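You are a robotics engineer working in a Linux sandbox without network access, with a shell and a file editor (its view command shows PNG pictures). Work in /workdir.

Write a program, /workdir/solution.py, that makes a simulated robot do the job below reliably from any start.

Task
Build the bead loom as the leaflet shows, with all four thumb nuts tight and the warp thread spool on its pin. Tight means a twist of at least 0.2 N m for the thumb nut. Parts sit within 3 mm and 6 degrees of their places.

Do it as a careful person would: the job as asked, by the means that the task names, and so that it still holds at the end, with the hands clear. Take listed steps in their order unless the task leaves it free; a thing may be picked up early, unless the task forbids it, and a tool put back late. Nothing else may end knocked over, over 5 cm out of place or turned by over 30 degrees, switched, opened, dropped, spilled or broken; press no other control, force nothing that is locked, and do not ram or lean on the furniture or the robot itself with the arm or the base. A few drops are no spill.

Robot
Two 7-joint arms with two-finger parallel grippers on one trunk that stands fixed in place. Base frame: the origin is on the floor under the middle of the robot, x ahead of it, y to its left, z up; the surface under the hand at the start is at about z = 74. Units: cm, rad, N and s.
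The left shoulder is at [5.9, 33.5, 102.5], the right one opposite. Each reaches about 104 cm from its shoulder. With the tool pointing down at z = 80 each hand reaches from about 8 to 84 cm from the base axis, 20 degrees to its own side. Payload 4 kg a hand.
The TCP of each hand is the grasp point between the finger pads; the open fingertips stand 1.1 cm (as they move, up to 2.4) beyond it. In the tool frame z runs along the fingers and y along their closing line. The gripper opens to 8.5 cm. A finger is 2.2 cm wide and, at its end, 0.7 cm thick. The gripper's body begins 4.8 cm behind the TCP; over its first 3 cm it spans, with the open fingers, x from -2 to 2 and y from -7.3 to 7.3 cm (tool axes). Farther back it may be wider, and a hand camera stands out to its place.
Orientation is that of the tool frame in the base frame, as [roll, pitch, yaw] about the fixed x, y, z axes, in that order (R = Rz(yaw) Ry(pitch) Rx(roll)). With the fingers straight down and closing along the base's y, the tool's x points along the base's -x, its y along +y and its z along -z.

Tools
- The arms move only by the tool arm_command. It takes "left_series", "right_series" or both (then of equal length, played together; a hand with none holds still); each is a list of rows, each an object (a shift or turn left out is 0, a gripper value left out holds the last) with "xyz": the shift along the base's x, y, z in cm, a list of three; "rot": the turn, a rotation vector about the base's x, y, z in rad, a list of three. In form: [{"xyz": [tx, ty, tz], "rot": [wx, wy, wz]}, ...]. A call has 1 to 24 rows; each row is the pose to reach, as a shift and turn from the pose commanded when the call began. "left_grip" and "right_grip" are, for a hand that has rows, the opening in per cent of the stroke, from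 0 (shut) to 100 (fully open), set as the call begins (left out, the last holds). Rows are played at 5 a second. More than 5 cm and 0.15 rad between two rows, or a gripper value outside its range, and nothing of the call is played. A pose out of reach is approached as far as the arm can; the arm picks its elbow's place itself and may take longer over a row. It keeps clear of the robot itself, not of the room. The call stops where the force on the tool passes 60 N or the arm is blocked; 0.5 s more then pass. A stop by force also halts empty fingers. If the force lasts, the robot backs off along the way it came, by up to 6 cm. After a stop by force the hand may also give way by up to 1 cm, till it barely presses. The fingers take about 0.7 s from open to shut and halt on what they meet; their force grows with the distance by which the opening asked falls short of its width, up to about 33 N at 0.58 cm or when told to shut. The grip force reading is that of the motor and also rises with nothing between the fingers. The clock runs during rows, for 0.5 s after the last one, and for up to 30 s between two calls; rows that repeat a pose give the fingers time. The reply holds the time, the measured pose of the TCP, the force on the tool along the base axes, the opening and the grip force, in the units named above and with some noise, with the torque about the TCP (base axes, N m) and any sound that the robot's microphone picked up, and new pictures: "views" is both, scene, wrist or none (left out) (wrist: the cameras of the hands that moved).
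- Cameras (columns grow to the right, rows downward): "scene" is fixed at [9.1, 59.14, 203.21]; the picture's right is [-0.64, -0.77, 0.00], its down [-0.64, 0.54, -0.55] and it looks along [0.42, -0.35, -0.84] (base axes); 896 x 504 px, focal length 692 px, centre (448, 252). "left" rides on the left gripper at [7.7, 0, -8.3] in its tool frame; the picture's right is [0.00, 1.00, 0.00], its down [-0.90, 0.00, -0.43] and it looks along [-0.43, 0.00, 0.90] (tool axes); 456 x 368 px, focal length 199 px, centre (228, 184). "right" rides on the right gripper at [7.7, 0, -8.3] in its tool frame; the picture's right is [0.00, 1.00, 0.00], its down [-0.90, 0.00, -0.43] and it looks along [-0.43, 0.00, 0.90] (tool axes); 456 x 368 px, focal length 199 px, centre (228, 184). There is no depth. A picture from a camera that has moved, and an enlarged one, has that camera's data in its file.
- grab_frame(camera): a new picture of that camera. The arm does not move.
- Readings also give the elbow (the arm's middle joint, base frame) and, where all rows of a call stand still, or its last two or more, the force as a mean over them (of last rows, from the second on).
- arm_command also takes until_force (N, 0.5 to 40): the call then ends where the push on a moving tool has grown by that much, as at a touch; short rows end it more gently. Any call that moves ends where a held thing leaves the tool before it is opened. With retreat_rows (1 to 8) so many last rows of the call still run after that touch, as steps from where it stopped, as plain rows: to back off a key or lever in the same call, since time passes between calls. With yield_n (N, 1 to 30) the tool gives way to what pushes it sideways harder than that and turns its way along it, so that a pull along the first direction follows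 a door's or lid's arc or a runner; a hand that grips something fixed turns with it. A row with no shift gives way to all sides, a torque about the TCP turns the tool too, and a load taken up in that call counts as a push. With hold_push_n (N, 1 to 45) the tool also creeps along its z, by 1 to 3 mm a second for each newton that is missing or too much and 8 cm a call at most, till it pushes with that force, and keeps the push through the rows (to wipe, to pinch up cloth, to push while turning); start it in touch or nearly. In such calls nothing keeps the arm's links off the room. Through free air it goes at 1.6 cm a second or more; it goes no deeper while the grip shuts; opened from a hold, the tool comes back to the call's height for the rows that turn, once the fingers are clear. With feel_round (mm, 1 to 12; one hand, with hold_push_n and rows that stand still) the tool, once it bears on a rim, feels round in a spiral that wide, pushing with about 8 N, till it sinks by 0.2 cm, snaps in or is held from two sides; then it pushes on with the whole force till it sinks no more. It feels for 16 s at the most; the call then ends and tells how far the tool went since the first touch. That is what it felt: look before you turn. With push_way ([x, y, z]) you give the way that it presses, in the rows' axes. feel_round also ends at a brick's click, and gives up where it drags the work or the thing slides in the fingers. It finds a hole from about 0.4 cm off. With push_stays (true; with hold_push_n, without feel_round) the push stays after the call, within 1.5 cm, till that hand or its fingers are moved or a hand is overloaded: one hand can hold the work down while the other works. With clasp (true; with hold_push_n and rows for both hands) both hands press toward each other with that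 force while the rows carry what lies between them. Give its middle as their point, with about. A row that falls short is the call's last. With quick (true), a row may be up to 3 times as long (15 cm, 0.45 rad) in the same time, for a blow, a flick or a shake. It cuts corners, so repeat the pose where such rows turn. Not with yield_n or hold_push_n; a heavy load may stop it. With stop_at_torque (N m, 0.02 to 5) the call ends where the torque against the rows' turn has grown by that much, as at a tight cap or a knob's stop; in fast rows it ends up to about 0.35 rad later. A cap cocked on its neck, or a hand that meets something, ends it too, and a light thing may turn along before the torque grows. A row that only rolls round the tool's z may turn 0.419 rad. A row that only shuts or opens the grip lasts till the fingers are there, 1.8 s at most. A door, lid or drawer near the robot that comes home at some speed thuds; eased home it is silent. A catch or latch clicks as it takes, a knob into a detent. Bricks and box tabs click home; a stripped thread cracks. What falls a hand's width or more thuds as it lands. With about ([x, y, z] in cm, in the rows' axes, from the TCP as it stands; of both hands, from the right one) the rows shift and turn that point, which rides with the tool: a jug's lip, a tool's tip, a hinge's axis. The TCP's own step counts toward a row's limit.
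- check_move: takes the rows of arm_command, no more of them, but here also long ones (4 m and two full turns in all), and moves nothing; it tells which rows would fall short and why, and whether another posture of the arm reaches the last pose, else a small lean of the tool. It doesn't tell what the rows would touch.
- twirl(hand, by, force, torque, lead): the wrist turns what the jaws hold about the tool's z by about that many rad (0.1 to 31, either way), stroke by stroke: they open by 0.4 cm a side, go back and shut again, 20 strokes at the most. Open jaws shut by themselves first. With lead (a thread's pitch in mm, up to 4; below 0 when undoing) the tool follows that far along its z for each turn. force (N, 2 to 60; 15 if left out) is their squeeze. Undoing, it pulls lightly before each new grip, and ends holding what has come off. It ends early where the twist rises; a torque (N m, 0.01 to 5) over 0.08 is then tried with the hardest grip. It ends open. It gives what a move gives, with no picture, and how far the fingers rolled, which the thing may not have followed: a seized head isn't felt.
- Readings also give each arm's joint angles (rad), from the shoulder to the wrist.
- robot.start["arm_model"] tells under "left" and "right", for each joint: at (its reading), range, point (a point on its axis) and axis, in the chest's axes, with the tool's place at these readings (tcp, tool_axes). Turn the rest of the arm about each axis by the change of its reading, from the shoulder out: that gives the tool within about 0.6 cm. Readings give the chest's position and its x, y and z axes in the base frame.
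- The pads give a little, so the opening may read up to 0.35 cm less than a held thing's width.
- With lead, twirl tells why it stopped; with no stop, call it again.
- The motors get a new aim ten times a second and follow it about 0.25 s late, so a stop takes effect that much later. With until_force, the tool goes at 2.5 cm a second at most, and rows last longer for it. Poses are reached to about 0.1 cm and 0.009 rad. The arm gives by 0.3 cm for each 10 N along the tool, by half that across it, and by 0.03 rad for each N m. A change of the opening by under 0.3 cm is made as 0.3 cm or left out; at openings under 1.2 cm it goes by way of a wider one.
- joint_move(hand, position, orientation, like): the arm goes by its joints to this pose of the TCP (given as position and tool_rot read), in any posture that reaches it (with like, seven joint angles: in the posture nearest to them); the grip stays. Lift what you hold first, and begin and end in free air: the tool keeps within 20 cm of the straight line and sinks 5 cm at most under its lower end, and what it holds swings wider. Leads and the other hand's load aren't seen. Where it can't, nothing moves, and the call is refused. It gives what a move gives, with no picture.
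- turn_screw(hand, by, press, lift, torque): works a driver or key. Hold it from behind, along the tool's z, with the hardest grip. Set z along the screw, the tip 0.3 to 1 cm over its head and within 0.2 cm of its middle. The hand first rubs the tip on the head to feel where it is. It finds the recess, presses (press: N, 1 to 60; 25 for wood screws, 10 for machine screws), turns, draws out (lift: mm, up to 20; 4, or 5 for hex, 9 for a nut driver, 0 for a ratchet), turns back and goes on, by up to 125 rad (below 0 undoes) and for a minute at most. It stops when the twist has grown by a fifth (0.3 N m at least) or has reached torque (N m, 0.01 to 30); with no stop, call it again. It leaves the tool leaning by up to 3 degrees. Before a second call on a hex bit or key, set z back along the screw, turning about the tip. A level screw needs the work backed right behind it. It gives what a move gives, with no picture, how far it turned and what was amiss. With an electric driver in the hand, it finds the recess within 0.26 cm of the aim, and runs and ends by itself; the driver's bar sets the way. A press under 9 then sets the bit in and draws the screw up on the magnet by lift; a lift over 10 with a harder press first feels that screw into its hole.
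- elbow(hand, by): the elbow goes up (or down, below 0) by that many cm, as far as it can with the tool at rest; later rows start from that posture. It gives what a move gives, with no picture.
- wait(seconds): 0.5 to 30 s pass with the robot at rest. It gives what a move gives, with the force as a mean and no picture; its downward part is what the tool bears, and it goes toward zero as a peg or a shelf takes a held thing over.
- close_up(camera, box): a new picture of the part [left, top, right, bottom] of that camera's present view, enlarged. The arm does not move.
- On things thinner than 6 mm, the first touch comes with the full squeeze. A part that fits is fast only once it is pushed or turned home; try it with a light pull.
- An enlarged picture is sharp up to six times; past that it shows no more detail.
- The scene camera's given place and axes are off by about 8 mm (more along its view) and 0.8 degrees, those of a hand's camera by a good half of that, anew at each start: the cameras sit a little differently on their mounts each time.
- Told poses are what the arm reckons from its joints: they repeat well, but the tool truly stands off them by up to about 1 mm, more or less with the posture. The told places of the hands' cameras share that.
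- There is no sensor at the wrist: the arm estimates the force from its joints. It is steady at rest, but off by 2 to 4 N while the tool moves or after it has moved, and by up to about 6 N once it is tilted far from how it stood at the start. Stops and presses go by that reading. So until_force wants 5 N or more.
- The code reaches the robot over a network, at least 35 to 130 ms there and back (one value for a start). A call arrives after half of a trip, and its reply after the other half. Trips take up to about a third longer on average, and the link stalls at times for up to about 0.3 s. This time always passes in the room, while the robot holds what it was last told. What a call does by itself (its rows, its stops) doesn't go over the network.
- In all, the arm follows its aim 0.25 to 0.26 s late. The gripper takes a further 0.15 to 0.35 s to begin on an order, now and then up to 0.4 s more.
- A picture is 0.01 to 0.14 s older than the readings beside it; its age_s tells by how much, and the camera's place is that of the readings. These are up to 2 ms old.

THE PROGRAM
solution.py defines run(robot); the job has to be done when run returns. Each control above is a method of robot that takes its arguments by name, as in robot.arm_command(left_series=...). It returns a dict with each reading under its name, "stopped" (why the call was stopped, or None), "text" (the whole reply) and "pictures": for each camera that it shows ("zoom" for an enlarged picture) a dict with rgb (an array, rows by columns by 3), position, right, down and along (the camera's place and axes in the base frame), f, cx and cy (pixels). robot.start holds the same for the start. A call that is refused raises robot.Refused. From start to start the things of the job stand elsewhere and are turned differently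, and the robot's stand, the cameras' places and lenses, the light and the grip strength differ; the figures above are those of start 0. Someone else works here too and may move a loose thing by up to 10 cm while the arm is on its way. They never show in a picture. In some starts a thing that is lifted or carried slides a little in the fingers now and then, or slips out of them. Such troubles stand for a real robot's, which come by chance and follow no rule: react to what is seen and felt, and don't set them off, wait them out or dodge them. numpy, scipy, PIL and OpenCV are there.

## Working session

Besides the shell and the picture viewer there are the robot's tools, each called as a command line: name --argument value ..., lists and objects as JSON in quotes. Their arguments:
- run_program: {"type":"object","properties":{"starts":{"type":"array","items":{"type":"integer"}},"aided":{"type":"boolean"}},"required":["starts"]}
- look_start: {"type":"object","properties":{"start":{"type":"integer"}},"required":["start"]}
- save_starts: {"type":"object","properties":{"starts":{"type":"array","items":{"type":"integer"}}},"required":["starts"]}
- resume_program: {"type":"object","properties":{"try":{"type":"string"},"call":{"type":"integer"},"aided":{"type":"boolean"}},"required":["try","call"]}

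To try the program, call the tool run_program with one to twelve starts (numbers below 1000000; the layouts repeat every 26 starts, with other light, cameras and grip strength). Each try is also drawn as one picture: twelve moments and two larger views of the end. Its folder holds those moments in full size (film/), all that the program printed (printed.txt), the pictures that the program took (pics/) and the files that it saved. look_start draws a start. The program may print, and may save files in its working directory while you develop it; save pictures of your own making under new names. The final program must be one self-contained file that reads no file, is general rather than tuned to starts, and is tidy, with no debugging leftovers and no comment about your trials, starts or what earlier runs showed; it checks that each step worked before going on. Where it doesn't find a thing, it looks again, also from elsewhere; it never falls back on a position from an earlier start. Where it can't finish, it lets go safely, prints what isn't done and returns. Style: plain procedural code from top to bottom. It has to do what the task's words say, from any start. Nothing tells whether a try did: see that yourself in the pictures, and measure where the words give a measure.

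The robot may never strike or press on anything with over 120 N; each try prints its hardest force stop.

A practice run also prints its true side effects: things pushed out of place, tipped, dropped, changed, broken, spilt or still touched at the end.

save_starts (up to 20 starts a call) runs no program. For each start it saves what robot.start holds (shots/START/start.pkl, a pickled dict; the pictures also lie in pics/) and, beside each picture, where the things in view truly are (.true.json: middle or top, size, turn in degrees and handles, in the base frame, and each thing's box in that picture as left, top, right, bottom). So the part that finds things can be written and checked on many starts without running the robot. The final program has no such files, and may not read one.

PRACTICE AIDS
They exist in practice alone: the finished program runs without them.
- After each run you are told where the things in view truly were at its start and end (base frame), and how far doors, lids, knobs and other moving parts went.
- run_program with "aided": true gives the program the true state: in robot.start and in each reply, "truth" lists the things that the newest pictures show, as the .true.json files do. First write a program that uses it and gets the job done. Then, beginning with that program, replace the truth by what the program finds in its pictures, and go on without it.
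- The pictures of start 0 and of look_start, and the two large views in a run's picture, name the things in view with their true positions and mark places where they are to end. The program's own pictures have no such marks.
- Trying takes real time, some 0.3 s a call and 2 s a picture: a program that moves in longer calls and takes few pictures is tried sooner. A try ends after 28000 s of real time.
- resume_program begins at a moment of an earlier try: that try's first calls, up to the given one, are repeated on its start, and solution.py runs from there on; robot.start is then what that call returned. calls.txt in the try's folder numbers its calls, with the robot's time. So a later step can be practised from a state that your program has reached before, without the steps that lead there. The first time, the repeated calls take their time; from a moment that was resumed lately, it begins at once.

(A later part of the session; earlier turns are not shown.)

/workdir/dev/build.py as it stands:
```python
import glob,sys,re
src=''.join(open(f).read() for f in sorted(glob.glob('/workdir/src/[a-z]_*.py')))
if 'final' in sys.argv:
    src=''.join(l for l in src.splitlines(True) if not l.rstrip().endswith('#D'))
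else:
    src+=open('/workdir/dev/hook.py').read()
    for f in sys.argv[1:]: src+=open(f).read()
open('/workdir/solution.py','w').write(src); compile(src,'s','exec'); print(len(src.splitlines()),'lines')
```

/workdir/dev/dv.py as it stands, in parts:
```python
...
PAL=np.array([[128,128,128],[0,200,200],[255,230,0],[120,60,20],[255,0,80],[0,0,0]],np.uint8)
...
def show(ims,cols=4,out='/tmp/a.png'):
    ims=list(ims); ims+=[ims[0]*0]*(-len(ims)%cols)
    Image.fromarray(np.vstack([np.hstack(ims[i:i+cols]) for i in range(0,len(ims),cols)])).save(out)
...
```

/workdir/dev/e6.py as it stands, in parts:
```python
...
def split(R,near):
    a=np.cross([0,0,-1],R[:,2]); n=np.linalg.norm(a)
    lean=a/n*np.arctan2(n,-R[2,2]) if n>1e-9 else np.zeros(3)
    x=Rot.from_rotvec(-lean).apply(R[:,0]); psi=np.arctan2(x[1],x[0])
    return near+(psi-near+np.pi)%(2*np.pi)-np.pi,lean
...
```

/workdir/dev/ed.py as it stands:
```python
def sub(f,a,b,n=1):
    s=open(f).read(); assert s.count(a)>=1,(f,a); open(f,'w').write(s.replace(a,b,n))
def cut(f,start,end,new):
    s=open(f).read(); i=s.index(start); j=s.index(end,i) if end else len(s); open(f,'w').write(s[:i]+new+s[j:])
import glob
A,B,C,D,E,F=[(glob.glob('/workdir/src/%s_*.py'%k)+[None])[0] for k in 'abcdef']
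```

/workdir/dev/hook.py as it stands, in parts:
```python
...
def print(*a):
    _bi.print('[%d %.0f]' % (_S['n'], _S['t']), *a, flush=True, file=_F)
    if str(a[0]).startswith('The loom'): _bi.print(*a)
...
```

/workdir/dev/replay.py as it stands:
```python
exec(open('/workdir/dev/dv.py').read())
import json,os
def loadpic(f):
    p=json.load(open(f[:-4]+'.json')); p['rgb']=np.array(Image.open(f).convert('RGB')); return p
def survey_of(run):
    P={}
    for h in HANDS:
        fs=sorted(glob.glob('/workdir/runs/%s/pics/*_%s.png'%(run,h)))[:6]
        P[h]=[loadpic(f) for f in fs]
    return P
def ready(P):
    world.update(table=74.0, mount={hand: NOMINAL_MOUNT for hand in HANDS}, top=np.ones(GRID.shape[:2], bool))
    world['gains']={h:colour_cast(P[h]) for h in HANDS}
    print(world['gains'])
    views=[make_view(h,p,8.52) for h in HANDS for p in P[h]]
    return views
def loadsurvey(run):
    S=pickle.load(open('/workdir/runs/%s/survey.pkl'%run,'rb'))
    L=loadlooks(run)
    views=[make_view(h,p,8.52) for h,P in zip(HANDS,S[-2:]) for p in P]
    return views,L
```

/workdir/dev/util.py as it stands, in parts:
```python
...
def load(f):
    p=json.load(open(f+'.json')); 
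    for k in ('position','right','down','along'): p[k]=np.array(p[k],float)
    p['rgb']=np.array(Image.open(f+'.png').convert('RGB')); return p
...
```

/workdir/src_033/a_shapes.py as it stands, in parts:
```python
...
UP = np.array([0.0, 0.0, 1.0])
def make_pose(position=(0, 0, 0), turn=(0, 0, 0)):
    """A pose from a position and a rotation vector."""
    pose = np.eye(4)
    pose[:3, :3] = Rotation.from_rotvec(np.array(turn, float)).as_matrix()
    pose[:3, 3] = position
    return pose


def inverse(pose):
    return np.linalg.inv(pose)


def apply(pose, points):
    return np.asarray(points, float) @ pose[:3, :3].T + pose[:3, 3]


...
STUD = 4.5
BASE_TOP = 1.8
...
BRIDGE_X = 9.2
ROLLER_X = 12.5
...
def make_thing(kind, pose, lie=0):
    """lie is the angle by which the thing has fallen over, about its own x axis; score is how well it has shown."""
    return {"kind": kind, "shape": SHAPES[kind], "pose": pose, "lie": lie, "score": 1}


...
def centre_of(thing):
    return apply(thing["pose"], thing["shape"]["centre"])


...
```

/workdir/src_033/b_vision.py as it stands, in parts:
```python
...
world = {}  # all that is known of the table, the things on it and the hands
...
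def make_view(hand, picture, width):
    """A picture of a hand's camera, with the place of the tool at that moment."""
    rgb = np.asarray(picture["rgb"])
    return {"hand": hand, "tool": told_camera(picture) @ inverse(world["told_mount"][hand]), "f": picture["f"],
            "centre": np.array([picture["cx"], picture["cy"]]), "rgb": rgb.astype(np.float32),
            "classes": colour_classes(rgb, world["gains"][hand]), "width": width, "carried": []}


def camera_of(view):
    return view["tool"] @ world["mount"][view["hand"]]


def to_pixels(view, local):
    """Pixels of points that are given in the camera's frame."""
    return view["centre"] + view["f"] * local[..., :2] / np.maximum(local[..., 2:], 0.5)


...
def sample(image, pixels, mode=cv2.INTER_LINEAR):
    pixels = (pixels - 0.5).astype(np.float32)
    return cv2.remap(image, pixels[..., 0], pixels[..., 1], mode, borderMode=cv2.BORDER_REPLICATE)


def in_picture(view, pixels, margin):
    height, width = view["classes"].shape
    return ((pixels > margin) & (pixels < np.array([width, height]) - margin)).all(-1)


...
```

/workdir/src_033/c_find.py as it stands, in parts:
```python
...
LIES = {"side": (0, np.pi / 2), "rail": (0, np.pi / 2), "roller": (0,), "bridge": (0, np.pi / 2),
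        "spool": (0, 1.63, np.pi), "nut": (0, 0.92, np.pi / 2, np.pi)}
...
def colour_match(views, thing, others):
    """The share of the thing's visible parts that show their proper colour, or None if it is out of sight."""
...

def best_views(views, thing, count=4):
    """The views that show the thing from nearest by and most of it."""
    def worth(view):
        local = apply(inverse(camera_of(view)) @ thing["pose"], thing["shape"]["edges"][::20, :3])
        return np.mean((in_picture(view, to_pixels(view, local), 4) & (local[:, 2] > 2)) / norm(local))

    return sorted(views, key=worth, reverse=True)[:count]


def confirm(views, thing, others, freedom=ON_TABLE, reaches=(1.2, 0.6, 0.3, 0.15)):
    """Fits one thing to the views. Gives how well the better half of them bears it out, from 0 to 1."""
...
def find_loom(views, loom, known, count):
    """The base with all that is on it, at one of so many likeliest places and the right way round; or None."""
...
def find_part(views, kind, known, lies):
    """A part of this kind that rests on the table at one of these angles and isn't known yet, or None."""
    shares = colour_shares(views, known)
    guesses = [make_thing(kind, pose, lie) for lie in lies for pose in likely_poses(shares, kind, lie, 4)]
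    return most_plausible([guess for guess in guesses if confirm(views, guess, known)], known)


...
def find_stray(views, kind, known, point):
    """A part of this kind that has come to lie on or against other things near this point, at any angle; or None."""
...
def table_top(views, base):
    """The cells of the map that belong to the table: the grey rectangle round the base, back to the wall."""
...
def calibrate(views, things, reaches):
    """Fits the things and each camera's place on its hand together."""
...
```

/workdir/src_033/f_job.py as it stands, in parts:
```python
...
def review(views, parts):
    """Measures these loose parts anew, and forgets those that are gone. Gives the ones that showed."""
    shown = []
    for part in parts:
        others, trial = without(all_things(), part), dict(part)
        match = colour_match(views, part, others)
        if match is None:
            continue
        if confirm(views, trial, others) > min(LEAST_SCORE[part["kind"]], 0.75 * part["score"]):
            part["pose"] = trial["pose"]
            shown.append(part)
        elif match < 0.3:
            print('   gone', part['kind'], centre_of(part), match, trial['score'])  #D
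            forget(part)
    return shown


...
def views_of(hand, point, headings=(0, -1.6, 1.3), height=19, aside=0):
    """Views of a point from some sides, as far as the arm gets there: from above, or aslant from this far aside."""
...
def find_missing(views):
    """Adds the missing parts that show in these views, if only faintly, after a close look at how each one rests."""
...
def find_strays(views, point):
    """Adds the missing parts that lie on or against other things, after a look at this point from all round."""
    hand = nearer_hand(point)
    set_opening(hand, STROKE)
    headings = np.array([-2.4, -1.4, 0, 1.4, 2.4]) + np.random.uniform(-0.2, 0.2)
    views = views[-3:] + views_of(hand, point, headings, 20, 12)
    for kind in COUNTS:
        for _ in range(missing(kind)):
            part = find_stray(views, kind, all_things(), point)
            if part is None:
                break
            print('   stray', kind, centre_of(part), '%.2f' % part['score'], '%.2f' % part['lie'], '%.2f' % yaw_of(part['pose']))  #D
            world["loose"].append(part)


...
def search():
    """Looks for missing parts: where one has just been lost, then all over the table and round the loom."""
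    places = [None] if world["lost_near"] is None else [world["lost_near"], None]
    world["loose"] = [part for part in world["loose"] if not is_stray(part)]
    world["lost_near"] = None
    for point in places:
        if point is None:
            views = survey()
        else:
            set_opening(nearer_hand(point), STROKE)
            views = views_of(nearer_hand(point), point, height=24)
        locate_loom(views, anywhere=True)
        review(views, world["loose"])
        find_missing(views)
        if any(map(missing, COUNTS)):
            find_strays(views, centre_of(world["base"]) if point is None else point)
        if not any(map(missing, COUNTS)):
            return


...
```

```bash
cd /workdir && python3 - <<'EOF'
import json,glob,numpy as np
for f in sorted(glob.glob('runs/034_start2007/pics/*.json'),key=lambda f:int(f.split('/')[-1].split('_')[0])):
    n=int(f.split('/')[-1].split('_')[0])
    if 255<n<480:
        j=json.load(open(f)); p=np.array(j['position']); a=np.array(j['along']); d=np.array(j['down'])
        z=0.9*a-0.43*d; x=-0.43*a-0.9*d
        print(n,f.split('_')[-1][:-5],(p+8.3*z-7.7*x).round(1),z.round(2))
EOF
```

```text
256 left [69.7 11.8 85.9] [ 0.01 -0.15 -0.99]
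264 left [69.8 11.8 86.8] [ 0.01 -0.15 -0.99]
267 left [61.3 55.7 86.9] [ 0. -0. -1.]
272 left [61.3 55.7 76.7] [ 0. -0. -1.]
276 left [61.4  3.  91. ] [ 0. -0. -1.]
278 left [60.7 10.9 87. ] [ 0. -0. -1.]
280 left [60.8 10.9 85.9] [ 0. -0. -1.]
287 left [60.9 10.9 86.8] [ 0.  0. -1.]
291 left [53.8  8.8 87.2] [ 0. -0. -1.]
298 left [69.8 15.1 91.2] [-0. -0. -1.]
300 left [70.1  7.2 87.2] [-0. -0. -1.]
302 left [70.2  7.2 86.1] [-0. -0. -1.]
359 left [70.2  7.2 86.5] [ 0. -0. -1.]
363 right [ 53.2 -27.   87.2] [ 0.  0. -1.]
370 right [ 49.  -17.   87.2] [ 0. -0. -1.]
377 right [ 54.7 -22.9  98. ] [ 0.25  0.   -0.97]
380 right [ 54.8 -22.8  98. ] [-0.    0.24 -0.97]
383 right [ 54.7 -22.9  98. ] [ 0.07 -0.24 -0.97]
387 right [ 53.3 -14.9  86. ] [-0. -0. -1.]
389 right [ 65.4 -16.4  86. ] [ 0.  0. -1.]
391 right [ 65.5 -28.   86. ] [-0. -0. -1.]
393 right [ 53.3 -29.5  86. ] [-0. -0. -1.]
397 right [ 51.5 -12.4  94. ] [ 0. -0. -1.]
399 right [ 62.9 -10.9  94. ] [-0.  0. -1.]
402 right [ 70.4 -24.4  94. ] [ 0. -0. -1.]
404 right [ 58.3 -34.1  94. ] [ 0. -0. -1.]
406 right [ 46.5 -28.7  94. ] [-0. -0. -1.]
410 left [ 51.5  36.6 105. ] [ 0. -0. -1.]
412 left [ 61.   43.4 107. ] [ 0.48  0.   -0.88]
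414 left [ 65.    3.7 105.9] [ 0.62 -0.19 -0.76]
416 left [ 46.1   4.6 105. ] [ 0.04 -0.2  -0.98]
418 left [ 49.   25.7 104.9] [ 0.08  0.29 -0.95]
422 right [ 47.7 -35.9 105. ] [ 0.01 -0.   -1.  ]
424 right [ 63.6 -44.  107. ] [ 0.48 -0.   -0.87]
426 right [ 65.9  -3.1 106. ] [ 0.61  0.19 -0.76]
429 right [ 48.9  -7.1 105. ] [ 0.04  0.2  -0.98]
431 right [ 50.4 -24.7 105.1] [ 0.08 -0.29 -0.95]
435 right [43.8 -9.6 86.1] [-0.  0. -1.]
437 right [ 56.  -11.1  86.1] [ 0.  0. -1.]
439 right [ 56.  -22.8  86. ] [ 0. -0. -1.]
441 right [ 43.8 -24.2  86. ] [-0. -0. -1.]
444 right [ 45.3 -18.4  98. ] [ 0.25  0.   -0.97]
446 right [ 45.3 -18.4  98. ] [-0.01  0.24 -0.97]
450 right [ 45.3 -18.4  98. ] [ 0.07 -0.24 -0.97]
454 right [39.9 -9.2 94. ] [ 0.    0.01 -1.  ]
456 right [50.7 -5.1 94. ] [-0. -0. -1.]
458 right [ 61.1 -16.7  94. ] [ 0. -0. -1.]
460 right [ 51.4 -28.7  94. ] [ 0. -0. -1.]
462 right [ 40.4 -25.4  94. ] [ 0.  0. -1.]
466 left [ 50.1  36.5 105. ] [ 0. -0. -1.]
468 left [ 64.6  42.8 107. ] [ 0.48  0.   -0.87]
470 left [ 66.9   5.3 105.9] [ 0.62 -0.19 -0.76]
472 left [ 50.6   3.6 105. ] [ 0.04 -0.2  -0.98]
474 left [ 51.7  28.4 104.9] [ 0.08  0.28 -0.95]
479 right [ 47.5 -37.7 105. ] [ 0. -0. -1.]
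```

```bash
cd /workdir && cat > /tmp/v3.py <<'EOF'
exec(open('/workdir/dev/replay.py').read())
run='034_start2007'
P=survey_of(run); views=ready(P)
def V(n,h,w=8.52): return make_view(h,loadpic('/workdir/runs/%s/pics/%03d_%s.png'%(run,n,h)),w)
ns=[363,377,380,387,389,391,393,397]
vs=[V(n,'right') for n in ns]
ims=[]
for v in vs: ims+=[v['rgb'].astype(np.uint8)]
for v in vs: ims+=[PAL[v['classes']]]
show(ims,4)
EOF
python3 /tmp/v3.py
```

```text
{'left': array([1.009, 1.   , 1.045]), 'right': array([1.01 , 1.   , 1.056])}
```

View /tmp/a.png

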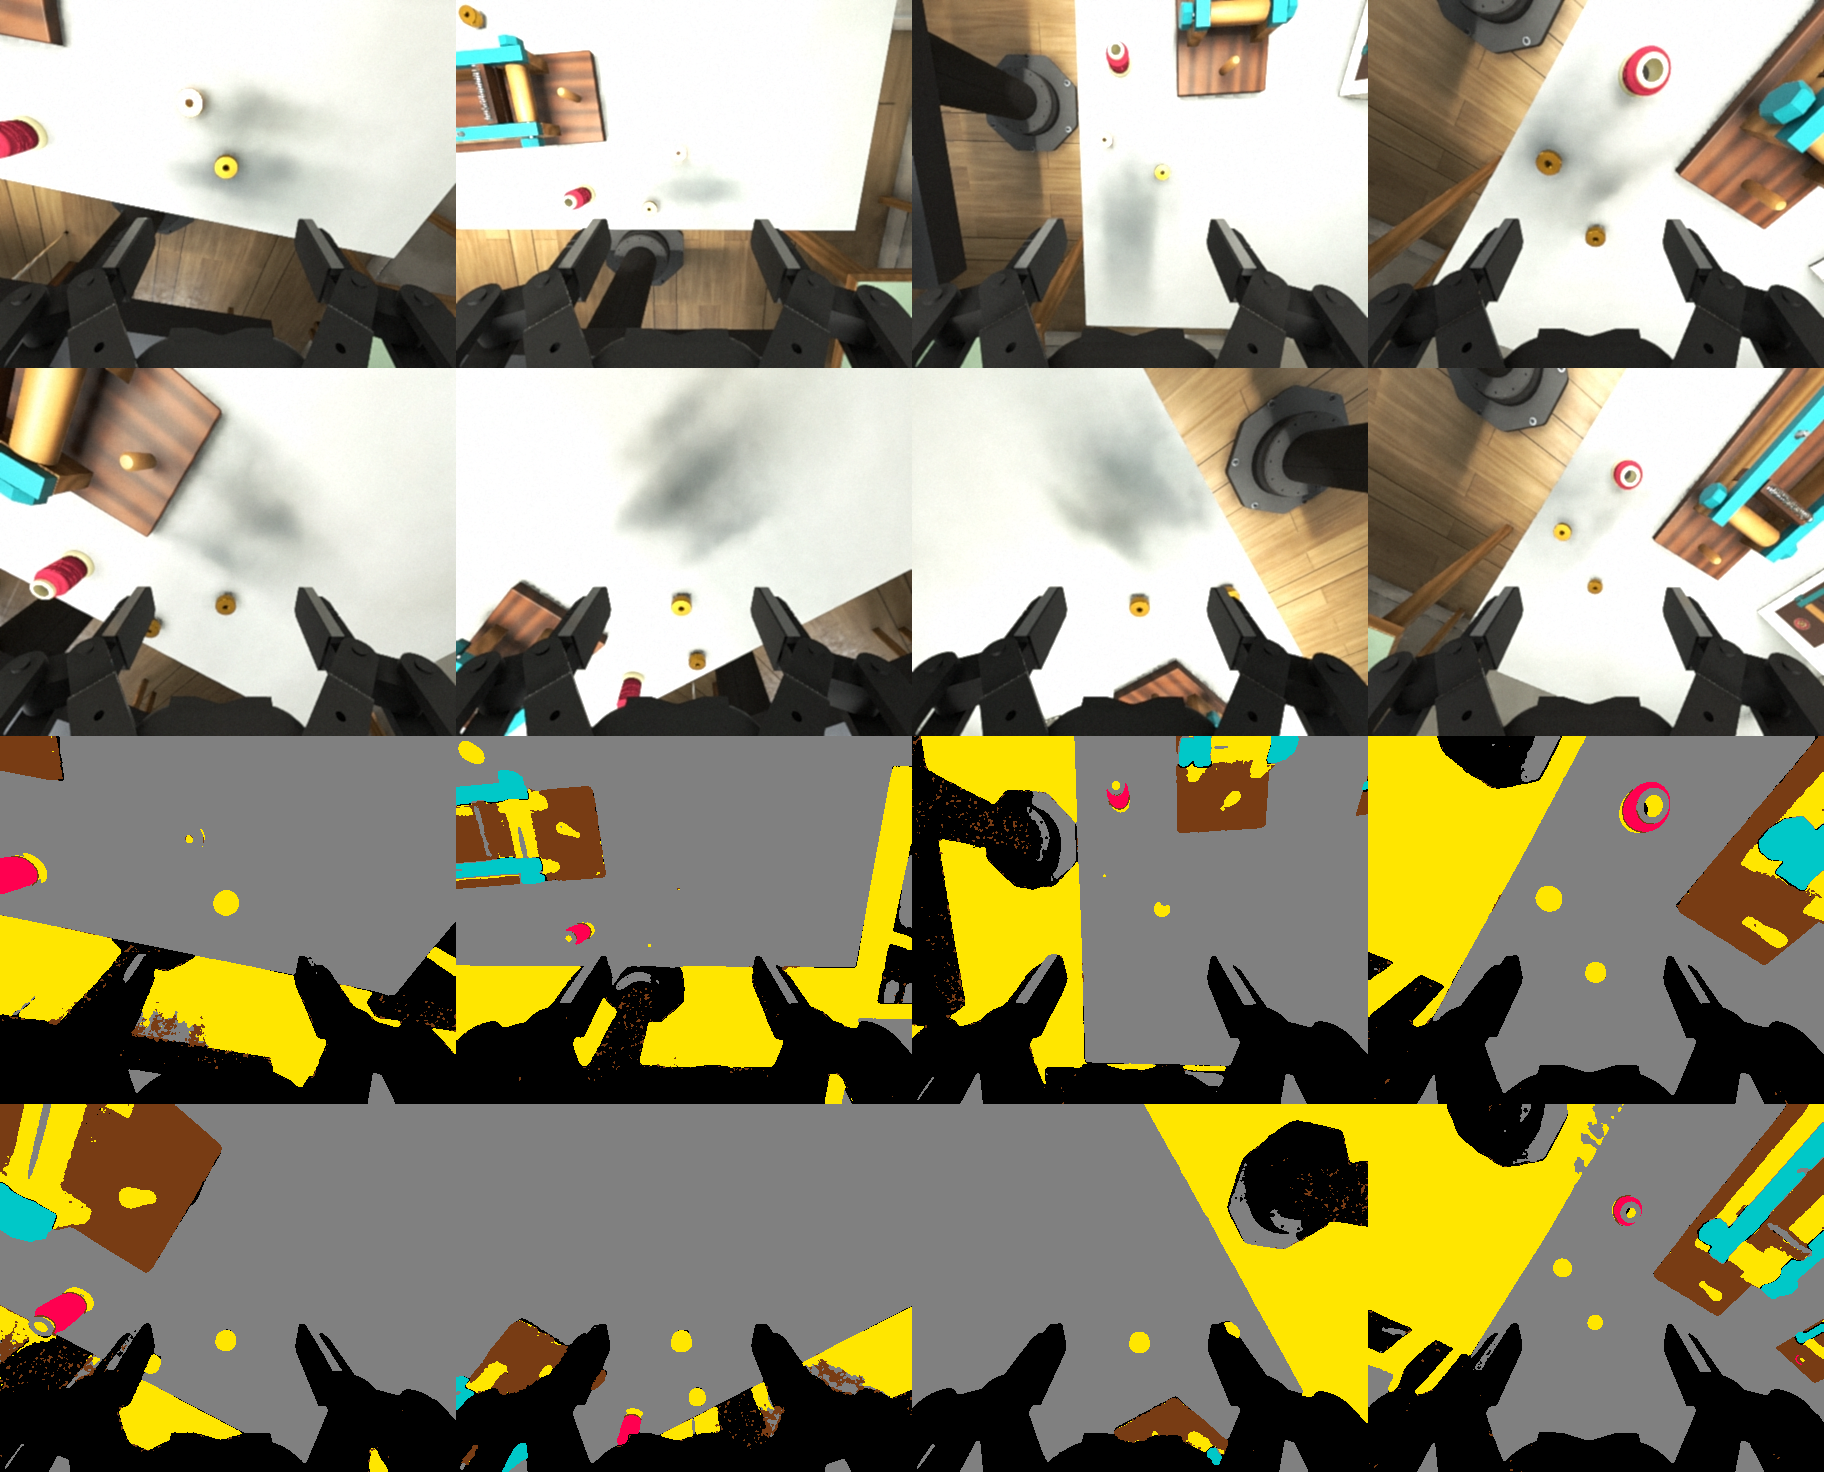

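```bash
cd /workdir && cat > /tmp/v4.py <<'EOF'
exec(open('/workdir/dev/replay.py').read())
run='034_start2007'
P=survey_of(run); views=ready(P)
def V(n,h,w=8.52): return make_view(h,loadpic('/workdir/runs/%s/pics/%03d_%s.png'%(run,n,h)),w)
base=find_loom(views, make_thing("base", np.eye(4)), [], 1)
calibrate(views,[base],(2,1.2,.6,.3)); print(centre_of(base))
world['top']=table_top(views,base)
def seat(x,y,z,yaw=0): return base['pose']@make_pose((x,y,z),yaw*UP)
T=[base]+[make_thing('side',seat(0,y,BASE_TOP)) for y in (-STUD,STUD)]+[make_thing('rail',seat(0,y,BASE_TOP+4)) for y in (-STUD,STUD)]+[make_thing('roller',seat(x,0,BASE_TOP+3.52,np.pi/2)) for x in (-ROLLER_X,ROLLER_X)]+[make_thing('bridge',seat(x,0,BASE_TOP+2.75,np.pi/2)) for x in (-BRIDGE_X,BRIDGE_X)]
T+=[make_thing('nut',make_pose((70.2,7.2,81))),make_thing('spool',make_pose((51.3,-5.5,74)))]
N=[make_thing('nut',make_pose((*p,74))) for p in ((78.1,8.1),(58.6,-22),(49,-17))]
if __name__=='__main__':
  sets={'first':views,'363':[V(363,'right')],'over':[V(n,'right') for n in (377,380,383)],'stray':[V(n,'right') for n in (397,399,402,404,406)],
   'survey':[V(n,'left') for n in (410,412,414,416,418)]+[V(n,'right') for n in (422,424,426,429,431)],'round':[V(n,'right') for n in (435,437,439,441)],'over2':[V(n,'right') for n in (444,446,450)]}
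  for k,vs in sets.items():
    print(k,[(None if (m:=colour_match(vs,n,T)) is None else round(float(m),2), round(float(confirm(vs,dict(n),T)),2)) for n in N])
  vs=sets['over']+sets['stray']
  print(find_stray(vs,'nut',T+N[:2],centre_of(N[1])) is not None)
  p=find_part(sets['stray'],'nut',T+N[:2],LIES['nut']); print(p and centre_of(p))
EOF
python3 /tmp/v4.py
```

```text
{'left': array([1.009, 1.   , 1.045]), 'right': array([1.01 , 1.   , 1.056])}
[65.628  8.533 78.075]
first [(1.0, 0.85), (0.7, 0.84), (0.0, 0.0)]
363 [(None, 0.0), (0.06, 0.06), (0.0, 0.0)]
over [(1.0, 0.42), (0.27, 0.34), (0.04, 0.02)]
stray [(None, 0.0), (1.0, 0.82), (1.0, 0.83)]
survey [(1.0, 0.84), (0.59, 0.82), (0.61, 0.84)]
round [(None, 0.0), (0.92, 0.54), (1.0, 0.74)]
over2 [(0.75, 0.38), (0.69, 0.75), (0.0, 0.02)]
   strays nut [(array([83. , -4.8, 82. ]), 0.362), (array([83.2, -4.7, 82.2]), 0.36)]
False
[ 48.962 -17.099  74.8  ]
```

```bash
cd /workdir && cat > /tmp/e3.py <<'EOF'
exec(open('/workdir/dev/ed.py').read())
sub(C,'''def best_views(''','''def is_dazzling(views, thing):
    """Whether a view is so bright where the thing should be that brass there would look as white as the table."""
    for view in views:
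        local = apply(inverse(camera_of(view)) @ thing["pose"], thing["shape"]["corners"])
        pixels = to_pixels(view, local)
        if (in_picture(view, pixels, 2) & (local[:, 2] > 2)).all():
            if np.percentile(sample(view["rgb"], (0.7 * pixels + 0.3 * pixels.mean(0))[None])[0, :, 1], 60) > 245:
                return True
    return False


def best_views(''')
sub(F,'''        elif match < 0.3:
''','''        elif match < 0.3 and not (part["kind"] == "nut" and is_dazzling(views, part)):
''')
sub(F,'''    views = views[-3:] + views_of(hand, point, headings, 20, 12)
''','''    aslant = views_of(hand, point, headings, 20, 12)
    find_missing(aslant)
    views = views[-3:] + aslant
''')
sub(F,'''        review(views, world["loose"])
        find_missing(views)
''','''        review(views, world["loose"])
        world["lost_near"] = None
        find_missing(views)
''')
EOF
python3 /tmp/e3.py && cat > /tmp/v5.py <<'EOF'
__name__='x'
exec(open('/tmp/v4.py').read())
sets={'363':[V(363,'right')],'377':[V(377,'right')],'380':[V(380,'right')],'383':[V(383,'right')],'444':[V(444,'right')],'446':[V(446,'right')],'450':[V(450,'right')]}
for k,vs in sets.items():
    print(k,[(None if (m:=colour_match(vs,n,T)) is None else round(float(m),2), is_dazzling(vs,n)) for n in N])
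EOF
python3 /tmp/v5.py; ls dev; cat dev/drops*.py | head -120
```

```text
{'left': array([1.009, 1.   , 1.045]), 'right': array([1.01 , 1.   , 1.056])}
[65.628  8.533 78.075]
363 [(None, False), (0.06, True), (0.0, True)]
377 [(1.0, False), (0.0, True), (0.06, True)]
380 [(None, False), (0.77, True), (0.01, True)]
383 [(None, False), (0.03, True), (0.04, True)]
444 [(None, False), (0.08, True), (0.0, True)]
446 [(0.0, False), (1.0, False), (0.0, True)]
450 [(0.84, False), (1.0, True), (0.01, True)]
build.py
drops.py
drops2.py
drops3.py
dv.py
e1.py
e2.py
e3.py
e4.py
e5.py
e6.py
ed.py
fits.pkl
hook.py
lib0.py
lib1.py
mont.py
probe_mount.py
replay.py
strayeval.py
strayset.py
survey.py
t1.py
t10.py
t11.py
t12.py
t2.py
t20.py
t3.py
t4.py
t5.py
t6.py
t7.py
t8.py
t9.py
util.py
x0.py

_insert = insert; _drops = {'side': 1, 'roller': 2, 'bridge': 2, 'rail': 1, 'nut': 2, 'spool': 1}; _rng = np.random.default_rng(int(_tm.time() * 1000) % 100000); _just = {}
TIGHT_AIM = 0
STEPS[4] = ('nut', STEPS[4][1][1:2], STEPS[4][2])
_NAME = {'side': 'loom side', 'rail': 'loom top rail', 'roller': 'warp roller', 'bridge': 'spring bridge', 'spool': 'warp thread spool', 'nut': 'thumb nut'}
def insert(hand, seat, entry):
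    arm = arms[hand]; kind = arm['held']['kind']; key = (kind, len(world['fitted']))
    if _drops[kind] > 0 and (key not in _just or kind == 'nut'):
        _just[key] = 1; _drops[kind] -= 1
        top = overhead(kind, world['base']['pose'] @ seat, arm['grasp'])
        for _ in range(50):
            d = np.r_[_rng.uniform(-4, 4, 2), _rng.uniform(0, 3)] + 0.3 * (centre_of(world['base']) - (world['base']['pose'] @ seat)[:3, 3]) * (1, 1, 0)
            tool = make_pose(top[:3, 3] + d, _rng.uniform(-0.5, 0.5) * UP) @ shifted(top, -top[:3, 3])
            if strain(hand, tool) < np.inf and clearance(moving_things(hand, tool), world['fixtures']) > 2.5: break
        travel(hand, tool)
        arm['held'] = None; set_opening(hand, arm['width'] + 1.5); call('wait', seconds=1.5); look(hand)
        world['lost_near'] = arm['tool'][:3, 3]; world['plan'] = None
        print('DROP', kind, [(t['centre'], t['yaw'], t.get('tilt')) for t in _S['last'].get('truth') or [] if t['name'] == _NAME[kind] and norm(np.array(t['centre'][:2]) - arm['tool'][:2, 3]) < 22])
        raise Trouble('dropped on purpose')
    return _insert(hand, seat, entry)

_insert = insert; _drops = {'side': 1, 'roller': 0, 'bridge': 2, 'rail': 1, 'nut': 0, 'spool': 0}; _rng = np.random.default_rng(int(_tm.time() * 1000) % 100000); _just = {}
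STEPS[4:] = []
_NAME = {'side': 'loom side', 'rail': 'loom top rail', 'roller': 'warp roller', 'bridge': 'spring bridge', 'spool': 'warp thread spool', 'nut': 'thumb nut'}
def insert(hand, seat, entry):
    arm = arms[hand]; kind = arm['held']['kind']; key = (kind, len(world['fitted']))
    if _drops[kind] > 0 and key not in _just:
        _just[key] = 1; _drops[kind] -= 1; B = world['base']['pose']
        if kind == 'bridge': pose = B @ make_pose((_rng.uniform(-4, 4), _rng.uniform(-1, 1), 0), (_rng.uniform(-.5, .5) + np.pi / 2) * UP) @ seat @ make_pose((0, 0, 0)); pose[:2, 3] = apply(B, (_rng.uniform(-3, 3), _rng.uniform(-1, 1), 0))[:2]
        else: pose = B @ make_pose((0, np.sign(seat[1, 3]) * _rng.uniform(2.4, 3.2), 0), _rng.uniform(-.05, .05) * UP) @ seat
        tool = overhead(kind, pose, arm['grasp'])
        if strain(hand, tool) < np.inf:
            travel(hand, tool)
            arm['held'] = None; set_opening(hand, arm['width'] + 1.5); call('wait', seconds=1.5); look(hand)
            world['lost_near'] = arm['tool'][:3, 3]; world['plan'] = None
            print('DROP', kind, [(t['centre'], t['yaw'], t.get('tilt')) for t in _S['last'].get('truth') or [] if t['name'] == _NAME[kind] and norm(np.array(t['centre'][:2]) - arm['tool'][:2, 3]) < 22])
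            raise Trouble('dropped on purpose')
    return _insert(hand, seat, entry)
_pr = plan_relay; _ps = plan_slide; _slid = set()
def plan_relay(parts, seat=None, keep_out=()):
    if parts and (parts[0]['lie'] or is_stray(parts[0])) and parts[0]['kind'] not in _slid: return None
    return _pr(parts, seat, keep_out)
def plan_slide(part):
    _slid.add(part['kind']); p = _ps(part)
    if p:
        for k in (5, 3, 2, 1):
            if clearance([dict(part, pose=shifted(part['pose'], j * p['shift'] + .4 * UP)) for j in np.arange(1, k + .1, .5)], without(all_things(), part)) > .1: p['shift'] = k * p['shift']; break
    return p

_insert = insert; _rng = np.random.default_rng(int(_tm.time() * 1000) % 100000); _just = {}
STEPS[4:] = []
def insert(hand, seat, entry):
    global true_seat
    arm = arms[hand]; kind = arm['held']['kind']; key = (kind, len(world['fitted']))
    if kind in ('bridge', 'roller') and key not in _just:
        _just[key] = 1; d = (_rng.choice([-1, 1]) if kind == 'roller' else (-1) ** len(world['fitted'])) * (_rng.uniform(0.35, 0.8) if kind == 'bridge' else _rng.uniform(0.25, 0.35)); print('OFFSET', kind, d)
        t = true_seat; true_seat = lambda *a: shifted(t(*a), d * world['base']['pose'][:3, 1])
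        try: return _insert(hand, seat, entry)
        finally: true_seat = t
    return _insert(hand, seat, entry)
_ms = measure_seated
def measure_seated(hand, kind, seat):
    p, ok = _ms(hand, kind, seat); return p, ok or kind in ('bridge', 'roller')
def OFFS():
    T = _S['last'].get('truth') or []; B = [t for t in T if t['name'] == 'loom base']
    P = world['base']['pose']
    return [(t['name'][-6:], apply(inverse(P), t['centre']).round(2).tolist()) for t in T if t['name'] in ('spring bridge', 'warp roller', 'loom side') and t['centre'][2] > 77]
_mr = make_room
def make_room(side):
    h = nearer_hand(centre_of(world['base'])); views_of(h, centre_of(world['base']), (0,), 24); print('ROOM before', side, OFFS())
    _mr(side)
    views_of(h, centre_of(world['base']), (0,), 24); print('ROOM after', side, OFFS())
```

save_starts --starts '[4000,4001,4002,4003,4004,4005,4006,4007,4008,4009,4010,4011,4012,4013,4014,4015,4016,4017,4018,4019]'

```text
shots/4000: start.pkl, pics/000_scene.true.json, pics/000_right.true.json, pics/000_left.true.json
shots/4001: start.pkl, pics/000_scene.true.json, pics/000_right.true.json, pics/000_left.true.json
shots/4002: start.pkl, pics/000_scene.true.json, pics/000_right.true.json, pics/000_left.true.json
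shots/4003: start.pkl, pics/000_scene.true.json, pics/000_right.true.json, pics/000_left.true.json
shots/4004: start.pkl, pics/000_scene.true.json, pics/000_right.true.json, pics/000_left.true.json
shots/4005: start.pkl, pics/000_scene.true.json, pics/000_right.true.json, pics/000_left.true.json
shots/4006: start.pkl, pics/000_scene.true.json, pics/000_right.true.json, pics/000_left.true.json
shots/4007: start.pkl, pics/000_scene.true.json, pics/000_right.true.json, pics/000_left.true.json
shots/4008: start.pkl, pics/000_scene.true.json, pics/000_right.true.json, pics/000_left.true.json
shots/4009: start.pkl, pics/000_scene.true.json, pics/000_right.true.json, pics/000_left.true.json
shots/4010: start.pkl, pics/000_scene.true.json, pics/000_right.true.json, pics/000_left.true.json
shots/4011: start.pkl, pics/000_scene.true.json, pics/000_right.true.json, pics/000_left.true.json
shots/4012: start.pkl, pics/000_scene.true.json, pics/000_right.true.json, pics/000_left.true.json
shots/4013: start.pkl, pics/000_scene.true.json, pics/000_right.true.json, pics/000_left.true.json
shots/4014: start.pkl, pics/000_scene.true.json, pics/000_right.true.json, pics/000_left.true.json
shots/4015: start.pkl, pics/000_scene.true.json, pics/000_right.true.json, pics/000_left.true.json
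shots/4016: start.pkl, pics/000_scene.true.json, pics/000_right.true.json, pics/000_left.true.json
shots/4017: start.pkl, pics/000_scene.true.json, pics/000_right.true.json, pics/000_left.true.json
shots/4018: start.pkl, pics/000_scene.true.json, pics/000_right.true.json, pics/000_left.true.json
shots/4019: start.pkl, pics/000_scene.true.json, pics/000_right.true.json, pics/000_left.true.json
```

```bash
cd /workdir && cat > /tmp/q1.py <<'EOF'
import glob,sys,numpy as np,cv2
from PIL import Image
rows=[]
for d in sum((sorted(glob.glob(a)) for a in sys.argv[1:]),[]):
    r=[d.split('/')[-1]]
    for h in ('left','right'):
        f=glob.glob(d+'/pics/000_%s.png'%h)
        if not f: break
        im=np.array(Image.open(f[0]).convert('RGB')).astype(float)[:200]
        g=im.mean(2); s=(im.max(2)-im.min(2))/(im.max(2)+25)
        m=(s<0.2)&(g>0.7*np.percentile(g,90))
        c=np.median(im[m],0) if m.any() else np.zeros(3)
        hp=g-cv2.GaussianBlur(g,(0,0),1.5)
        r+=[c.astype(int).tolist(),round(float((im[...,1]>245).mean()),2),round(float(1.48*np.median(np.abs(hp[m]))),1) if m.any() else 0]
    else: rows.append(r)
for r in sorted(rows,key=lambda r:-(r[1][1]+r[4][1])): print(*r)
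EOF
python3 /tmp/q1.py 'shots/40??' 'runs/03[34]_*'
```

```text
033_start1048 [252, 254, 253] 0.36 1.9 [243, 243, 241] 0.22 1.6
4009 [244, 242, 231] 0.11 1.3 [247, 239, 221] 0.09 1.6
4008 [224, 228, 225] 0.05 1.5 [234, 232, 226] 0.07 1.4
034_start2007 [212, 213, 205] 0.0 2.0 [245, 246, 237] 0.18 1.2
034_start2013 [191, 196, 189] 0.0 1.1 [237, 242, 229] 0.14 0.9
4018 [208, 207, 192] 0.0 1.5 [217, 226, 224] 0.02 0.9
4007 [216, 208, 198] 0.0 1.3 [220, 223, 216] 0.02 1.3
4011 [205, 205, 201] 0.0 1.2 [223, 222, 223] 0.0 1.3
033_start1046 [226, 232, 230] 0.05 1.2 [198, 192, 184] 0.0 0.8
034_start2008 [215, 223, 224] 0.08 2.0 [193, 200, 198] 0.0 1.6
4005 [230, 225, 224] 0.0 1.0 [199, 194, 186] 0.0 1.1
4016 [196, 194, 188] 0.0 2.4 [223, 224, 219] 0.01 1.3
034_start2012 [207, 208, 210] 0.0 1.4 [210, 209, 209] 0.0 2.0
034_start2005 [233, 221, 206] 0.02 2.4 [193, 193, 179] 0.0 0.8
4014 [207, 207, 199] 0.0 2.1 [195, 193, 184] 0.0 1.0
033_start1029 [237, 234, 214] 0.11 1.1 [171, 165, 151] 0.0 1.5
034_start2006 [203, 201, 194] 0.01 1.4 [200, 198, 189] 0.01 1.4
4003 [198, 208, 211] 0.03 1.4 [186, 186, 184] 0.0 1.6
033_start1047 [183, 183, 173] 0.0 1.2 [210, 211, 199] 0.0 2.1
4017 [174, 183, 182] 0.0 1.6 [189, 210, 217] 0.0 1.7
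034_start2011 [219, 210, 199] 0.0 1.5 [168, 182, 182] 0.0 0.8
033_start1041 [173, 170, 166] 0.0 1.3 [208, 221, 228] 0.1 1.7
034_start2003 [188, 195, 196] 0.0 2.7 [195, 192, 185] 0.0 1.3
033_start1043 [176, 188, 196] 0.0 1.2 [182, 189, 187] 0.0 1.3
4002 [155, 168, 168] 0.0 0.8 [190, 194, 186] 0.0 1.7
033_start1044 [197, 191, 180] 0.06 2.4 [170, 170, 162] 0.0 1.3
034_start2010 [207, 194, 173] 0.0 1.4 [167, 167, 155] 0.0 2.4
4012 [188, 180, 165] 0.0 1.9 [193, 180, 169] 0.01 2.1
034_start2002 [162, 175, 168] 0.0 1.3 [176, 181, 171] 0.05 1.8
4001 [186, 189, 191] 0.0 1.2 [160, 163, 156] 0.0 1.3
4015 [186, 183, 181] 0.0 1.4 [171, 169, 157] 0.0 0.9
4000 [207, 212, 209] 0.0 2.2 [131, 135, 133] 0.0 0.7
033_start1042 [175, 176, 167] 0.0 1.9 [167, 170, 156] 0.0 1.2
033_start1049 [177, 181, 180] 0.0 1.7 [162, 165, 161] 0.0 2.1
033_start1045 [156, 157, 156] 0.0 1.2 [181, 183, 181] 0.0 1.4
034_start2009 [158, 162, 154] 0.0 1.7 [180, 174, 158] 0.0 1.3
4010 [145, 151, 149] 0.0 2.3 [171, 182, 162] 0.0 0.7
033_start1040 [161, 169, 164] 0.0 0.9 [159, 164, 153] 0.0 1.3
033_start1039 [154, 164, 164] 0.0 1.2 [156, 161, 152] 0.0 2.1
4006 [161, 156, 148] 0.0 0.9 [169, 166, 160] 0.0 0.9
4004 [170, 165, 154] 0.0 1.3 [143, 145, 139] 0.0 1.5
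4013 [157, 160, 155] 0.0 1.4 [139, 140, 135] 0.0 1.9
4019 [146, 144, 140] 0.0 1.6 [140, 151, 151] 0.0 1.1
034_start2004 [94, 97, 98] 0.0 1.6 [158, 175, 177] 0.0 1.2
```

save_starts --starts '[4020,4021,4022,4023,4024,4025,4026,4027,4028,4029,4030,4031,4032,4033,4034,4035,4036,4037,4038,4039]'

```text
shots/4020: start.pkl, pics/000_scene.true.json, pics/000_right.true.json, pics/000_left.true.json
shots/4021: start.pkl, pics/000_scene.true.json, pics/000_right.true.json, pics/000_left.true.json
shots/4022: start.pkl, pics/000_scene.true.json, pics/000_right.true.json, pics/000_left.true.json
shots/4023: start.pkl, pics/000_scene.true.json, pics/000_right.true.json, pics/000_left.true.json
shots/4024: start.pkl, pics/000_scene.true.json, pics/000_right.true.json, pics/000_left.true.json
shots/4025: start.pkl, pics/000_scene.true.json, pics/000_right.true.json, pics/000_left.true.json
shots/4026: start.pkl, pics/000_scene.true.json, pics/000_right.true.json, pics/000_left.true.json
shots/4027: start.pkl, pics/000_scene.true.json, pics/000_right.true.json, pics/000_left.true.json
shots/4028: start.pkl, pics/000_scene.true.json, pics/000_right.true.json, pics/000_left.true.json
shots/4029: start.pkl, pics/000_scene.true.json, pics/000_right.true.json, pics/000_left.true.json
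shots/4030: start.pkl, pics/000_scene.true.json, pics/000_right.true.json, pics/000_left.true.json
shots/4031: start.pkl, pics/000_scene.true.json, pics/000_right.true.json, pics/000_left.true.json
shots/4032: start.pkl, pics/000_scene.true.json, pics/000_right.true.json, pics/000_left.true.json
shots/4033: start.pkl, pics/000_scene.true.json, pics/000_right.true.json, pics/000_left.true.json
shots/4034: start.pkl, pics/000_scene.true.json, pics/000_right.true.json, pics/000_left.true.json
shots/4035: start.pkl, pics/000_scene.true.json, pics/000_right.true.json, pics/000_left.true.json
shots/4036: start.pkl, pics/000_scene.true.json, pics/000_right.true.json, pics/000_left.true.json
shots/4037: start.pkl, pics/000_scene.true.json, pics/000_right.true.json, pics/000_left.true.json
shots/4038: start.pkl, pics/000_scene.true.json, pics/000_right.true.json, pics/000_left.true.json
shots/4039: start.pkl, pics/000_scene.true.json, pics/000_right.true.json, pics/000_left.true.json
```

save_starts --starts '[4040,4041,4042,4043,4044,4045,4046,4047,4048,4049,4050,4051,4052,4053,4054,4055,4056,4057,4058,4059]'

```text
shots/4040: start.pkl, pics/000_scene.true.json, pics/000_right.true.json, pics/000_left.true.json
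shots/4041: start.pkl, pics/000_scene.true.json, pics/000_right.true.json, pics/000_left.true.json
shots/4042: start.pkl, pics/000_scene.true.json, pics/000_right.true.json, pics/000_left.true.json
shots/4043: start.pkl, pics/000_scene.true.json, pics/000_right.true.json, pics/000_left.true.json
shots/4044: start.pkl, pics/000_scene.true.json, pics/000_right.true.json, pics/000_left.true.json
shots/4045: start.pkl, pics/000_scene.true.json, pics/000_right.true.json, pics/000_left.true.json
shots/4046: start.pkl, pics/000_scene.true.json, pics/000_right.true.json, pics/000_left.true.json
shots/4047: start.pkl, pics/000_scene.true.json, pics/000_right.true.json, pics/000_left.true.json
shots/4048: start.pkl, pics/000_scene.true.json, pics/000_right.true.json, pics/000_left.true.json
shots/4049: start.pkl, pics/000_scene.true.json, pics/000_right.true.json, pics/000_left.true.json
shots/4050: start.pkl, pics/000_scene.true.json, pics/000_right.true.json, pics/000_left.true.json
shots/4051: start.pkl, pics/000_scene.true.json, pics/000_right.true.json, pics/000_left.true.json
shots/4052: start.pkl, pics/000_scene.true.json, pics/000_right.true.json, pics/000_left.true.json
shots/4053: start.pkl, pics/000_scene.true.json, pics/000_right.true.json, pics/000_left.true.json
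shots/4054: start.pkl, pics/000_scene.true.json, pics/000_right.true.json, pics/000_left.true.json
shots/4055: start.pkl, pics/000_scene.true.json, pics/000_right.true.json, pics/000_left.true.json
shots/4056: start.pkl, pics/000_scene.true.json, pics/000_right.true.json, pics/000_left.true.json
shots/4057: start.pkl, pics/000_scene.true.json, pics/000_right.true.json, pics/000_left.true.json
shots/4058: start.pkl, pics/000_scene.true.json, pics/000_right.true.json, pics/000_left.true.json
shots/4059: start.pkl, pics/000_scene.true.json, pics/000_right.true.json, pics/000_left.true.json
```

save_starts --starts '[4060,4061,4062,4063,4064,4065,4066,4067,4068,4069,4070,4071,4072,4073,4074,4075,4076,4077,4078,4079]'

```text
shots/4060: start.pkl, pics/000_scene.true.json, pics/000_right.true.json, pics/000_left.true.json
shots/4061: start.pkl, pics/000_scene.true.json, pics/000_right.true.json, pics/000_left.true.json
shots/4062: start.pkl, pics/000_scene.true.json, pics/000_right.true.json, pics/000_left.true.json
shots/4063: start.pkl, pics/000_scene.true.json, pics/000_right.true.json, pics/000_left.true.json
shots/4064: start.pkl, pics/000_scene.true.json, pics/000_right.true.json, pics/000_left.true.json
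shots/4065: start.pkl, pics/000_scene.true.json, pics/000_right.true.json, pics/000_left.true.json
shots/4066: start.pkl, pics/000_scene.true.json, pics/000_right.true.json, pics/000_left.true.json
shots/4067: start.pkl, pics/000_scene.true.json, pics/000_right.true.json, pics/000_left.true.json
shots/4068: start.pkl, pics/000_scene.true.json, pics/000_right.true.json, pics/000_left.true.json
shots/4069: start.pkl, pics/000_scene.true.json, pics/000_right.true.json, pics/000_left.true.json
shots/4070: start.pkl, pics/000_scene.true.json, pics/000_right.true.json, pics/000_left.true.json
shots/4071: start.pkl, pics/000_scene.true.json, pics/000_right.true.json, pics/000_left.true.json
shots/4072: start.pkl, pics/000_scene.true.json, pics/000_right.true.json, pics/000_left.true.json
shots/4073: start.pkl, pics/000_scene.true.json, pics/000_right.true.json, pics/000_left.true.json
shots/4074: start.pkl, pics/000_scene.true.json, pics/000_right.true.json, pics/000_left.true.json
shots/4075: start.pkl, pics/000_scene.true.json, pics/000_right.true.json, pics/000_left.true.json
shots/4076: start.pkl, pics/000_scene.true.json, pics/000_right.true.json, pics/000_left.true.json
shots/4077: start.pkl, pics/000_scene.true.json, pics/000_right.true.json, pics/000_left.true.json
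shots/4078: start.pkl, pics/000_scene.true.json, pics/000_right.true.json, pics/000_left.true.json
shots/4079: start.pkl, pics/000_scene.true.json, pics/000_right.true.json, pics/000_left.true.json
```

save_starts --starts '[4080,4081,4082,4083,4084,4085,4086,4087,4088,4089,4090,4091,4092,4093,4094,4095,4096,4097,4098,4099]'

```text
shots/4080: start.pkl, pics/000_scene.true.json, pics/000_right.true.json, pics/000_left.true.json
shots/4081: start.pkl, pics/000_scene.true.json, pics/000_right.true.json, pics/000_left.true.json
shots/4082: start.pkl, pics/000_scene.true.json, pics/000_right.true.json, pics/000_left.true.json
shots/4083: start.pkl, pics/000_scene.true.json, pics/000_right.true.json, pics/000_left.true.json
shots/4084: start.pkl, pics/000_scene.true.json, pics/000_right.true.json, pics/000_left.true.json
shots/4085: start.pkl, pics/000_scene.true.json, pics/000_right.true.json, pics/000_left.true.json
shots/4086: start.pkl, pics/000_scene.true.json, pics/000_right.true.json, pics/000_left.true.json
shots/4087: start.pkl, pics/000_scene.true.json, pics/000_right.true.json, pics/000_left.true.json
shots/4088: start.pkl, pics/000_scene.true.json, pics/000_right.true.json, pics/000_left.true.json
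shots/4089: start.pkl, pics/000_scene.true.json, pics/000_right.true.json, pics/000_left.true.json
shots/4090: start.pkl, pics/000_scene.true.json, pics/000_right.true.json, pics/000_left.true.json
shots/4091: start.pkl, pics/000_scene.true.json, pics/000_right.true.json, pics/000_left.true.json
shots/4092: start.pkl, pics/000_scene.true.json, pics/000_right.true.json, pics/000_left.true.json
shots/4093: start.pkl, pics/000_scene.true.json, pics/000_right.true.json, pics/000_left.true.json
shots/4094: start.pkl, pics/000_scene.true.json, pics/000_right.true.json, pics/000_left.true.json
shots/4095: start.pkl, pics/000_scene.true.json, pics/000_right.true.json, pics/000_left.true.json
shots/4096: start.pkl, pics/000_scene.true.json, pics/000_right.true.json, pics/000_left.true.json
shots/4097: start.pkl, pics/000_scene.true.json, pics/000_right.true.json, pics/000_left.true.json
shots/4098: start.pkl, pics/000_scene.true.json, pics/000_right.true.json, pics/000_left.true.json
shots/4099: start.pkl, pics/000_scene.true.json, pics/000_right.true.json, pics/000_left.true.json
```

```bash
cd /workdir && python3 /tmp/q1.py 'shots/40??' > /tmp/q.txt; head -14 /tmp/q.txt; echo; tail -8 /tmp/q.txt; echo; python3 - <<'EOF'
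import re,numpy as np
R=[]
for l in open('/tmp/q.txt'):
    v=[float(x) for x in re.findall(r'[\d.]+',l)]
    a,b=np.array(v[1:4]),np.array(v[6:9])
    R.append((max(np.ptp(np.log(a)),np.ptp(np.log(b))),max(v[4],v[9]),min(a[1],b[1]),l.strip()))
print('cast'); [print(r[3]) for r in sorted(R,key=lambda r:-r[0])[:5]]
print('blown'); [print(r[3]) for r in sorted(R,key=lambda r:-r[1])[:10]]
print('dark'); [print(r[3]) for r in sorted(R,key=lambda r:r[2])[:5]]
EOF
```

```text
4021 [246, 234, 221] 0.1 2.1 [252, 254, 254] 0.26 0.8
4009 [244, 242, 231] 0.11 1.3 [247, 239, 221] 0.09 1.6
4087 [228, 226, 218] 0.13 1.5 [255, 255, 254] 0.36 0.8
4060 [245, 239, 241] 0.06 1.6 [222, 229, 235] 0.04 1.6
4008 [224, 228, 225] 0.05 1.5 [234, 232, 226] 0.07 1.4
4032 [253, 253, 253] 0.18 1.1 [198, 206, 208] 0.0 1.2
4075 [210, 209, 203] 0.0 0.8 [251, 249, 238] 0.34 1.4
4094 [223, 221, 214] 0.0 0.8 [237, 235, 224] 0.14 1.9
4020 [244, 251, 245] 0.19 1.5 [198, 204, 201] 0.0 1.3
4022 [235, 232, 226] 0.07 1.2 [223, 222, 214] 0.02 1.1
4079 [224, 217, 203] 0.0 1.0 [245, 235, 212] 0.12 2.0
4092 [231, 214, 188] 0.0 3.8 [236, 238, 227] 0.14 0.8
4076 [217, 215, 209] 0.05 1.0 [238, 232, 221] 0.04 1.5
4018 [208, 207, 192] 0.0 1.5 [217, 226, 224] 0.02 0.9

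4057 [145, 149, 148] 0.0 2.5 [162, 165, 156] 0.0 1.3
4065 [187, 179, 168] 0.0 2.2 [141, 134, 123] 0.0 0.9
4004 [170, 165, 154] 0.0 1.3 [143, 145, 139] 0.0 1.5
4058 [165, 157, 149] 0.0 1.7 [160, 149, 138] 0.0 0.8
4077 [173, 163, 155] 0.0 1.1 [145, 143, 139] 0.0 1.2
4033 [168, 171, 167] 0.0 1.7 [133, 134, 128] 0.0 1.8
4013 [157, 160, 155] 0.0 1.4 [139, 140, 135] 0.0 1.9
4019 [146, 144, 140] 0.0 1.6 [140, 151, 151] 0.0 1.1

cast
4025 [184, 167, 146] 0.0 1.4 [184, 177, 164] 0.0 1.3
4092 [231, 214, 188] 0.0 3.8 [236, 238, 227] 0.14 0.8
4096 [147, 158, 159] 0.0 1.0 [200, 183, 168] 0.0 0.9
4028 [215, 222, 228] 0.1 1.8 [136, 150, 159] 0.0 0.8
4043 [191, 183, 169] 0.0 1.7 [188, 177, 162] 0.0 2.2
blown
4087 [228, 226, 218] 0.13 1.5 [255, 255, 254] 0.36 0.8
4075 [210, 209, 203] 0.0 0.8 [251, 249, 238] 0.34 1.4
4021 [246, 234, 221] 0.1 2.1 [252, 254, 254] 0.26 0.8
4020 [244, 251, 245] 0.19 1.5 [198, 204, 201] 0.0 1.3
4032 [253, 253, 253] 0.18 1.1 [198, 206, 208] 0.0 1.2
4094 [223, 221, 214] 0.0 0.8 [237, 235, 224] 0.14 1.9
4092 [231, 214, 188] 0.0 3.8 [236, 238, 227] 0.14 0.8
4036 [181, 179, 163] 0.01 1.3 [242, 237, 214] 0.13 2.2
4079 [224, 217, 203] 0.0 1.0 [245, 235, 212] 0.12 2.0
4085 [185, 184, 169] 0.09 1.8 [174, 183, 178] 0.12 1.3
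dark
4065 [187, 179, 168] 0.0 2.2 [141, 134, 123] 0.0 0.9
4033 [168, 171, 167] 0.0 1.7 [133, 134, 128] 0.0 1.8
4000 [207, 212, 209] 0.0 2.2 [131, 135, 133] 0.0 0.7
4059 [194, 193, 177] 0.0 1.1 [132, 135, 118] 0.0 0.6
4013 [157, 160, 155] 0.0 1.4 [139, 140, 135] 0.0 1.9
```

```bash
cd /workdir && python3 dev/build.py
```

```text
2071 lines
```

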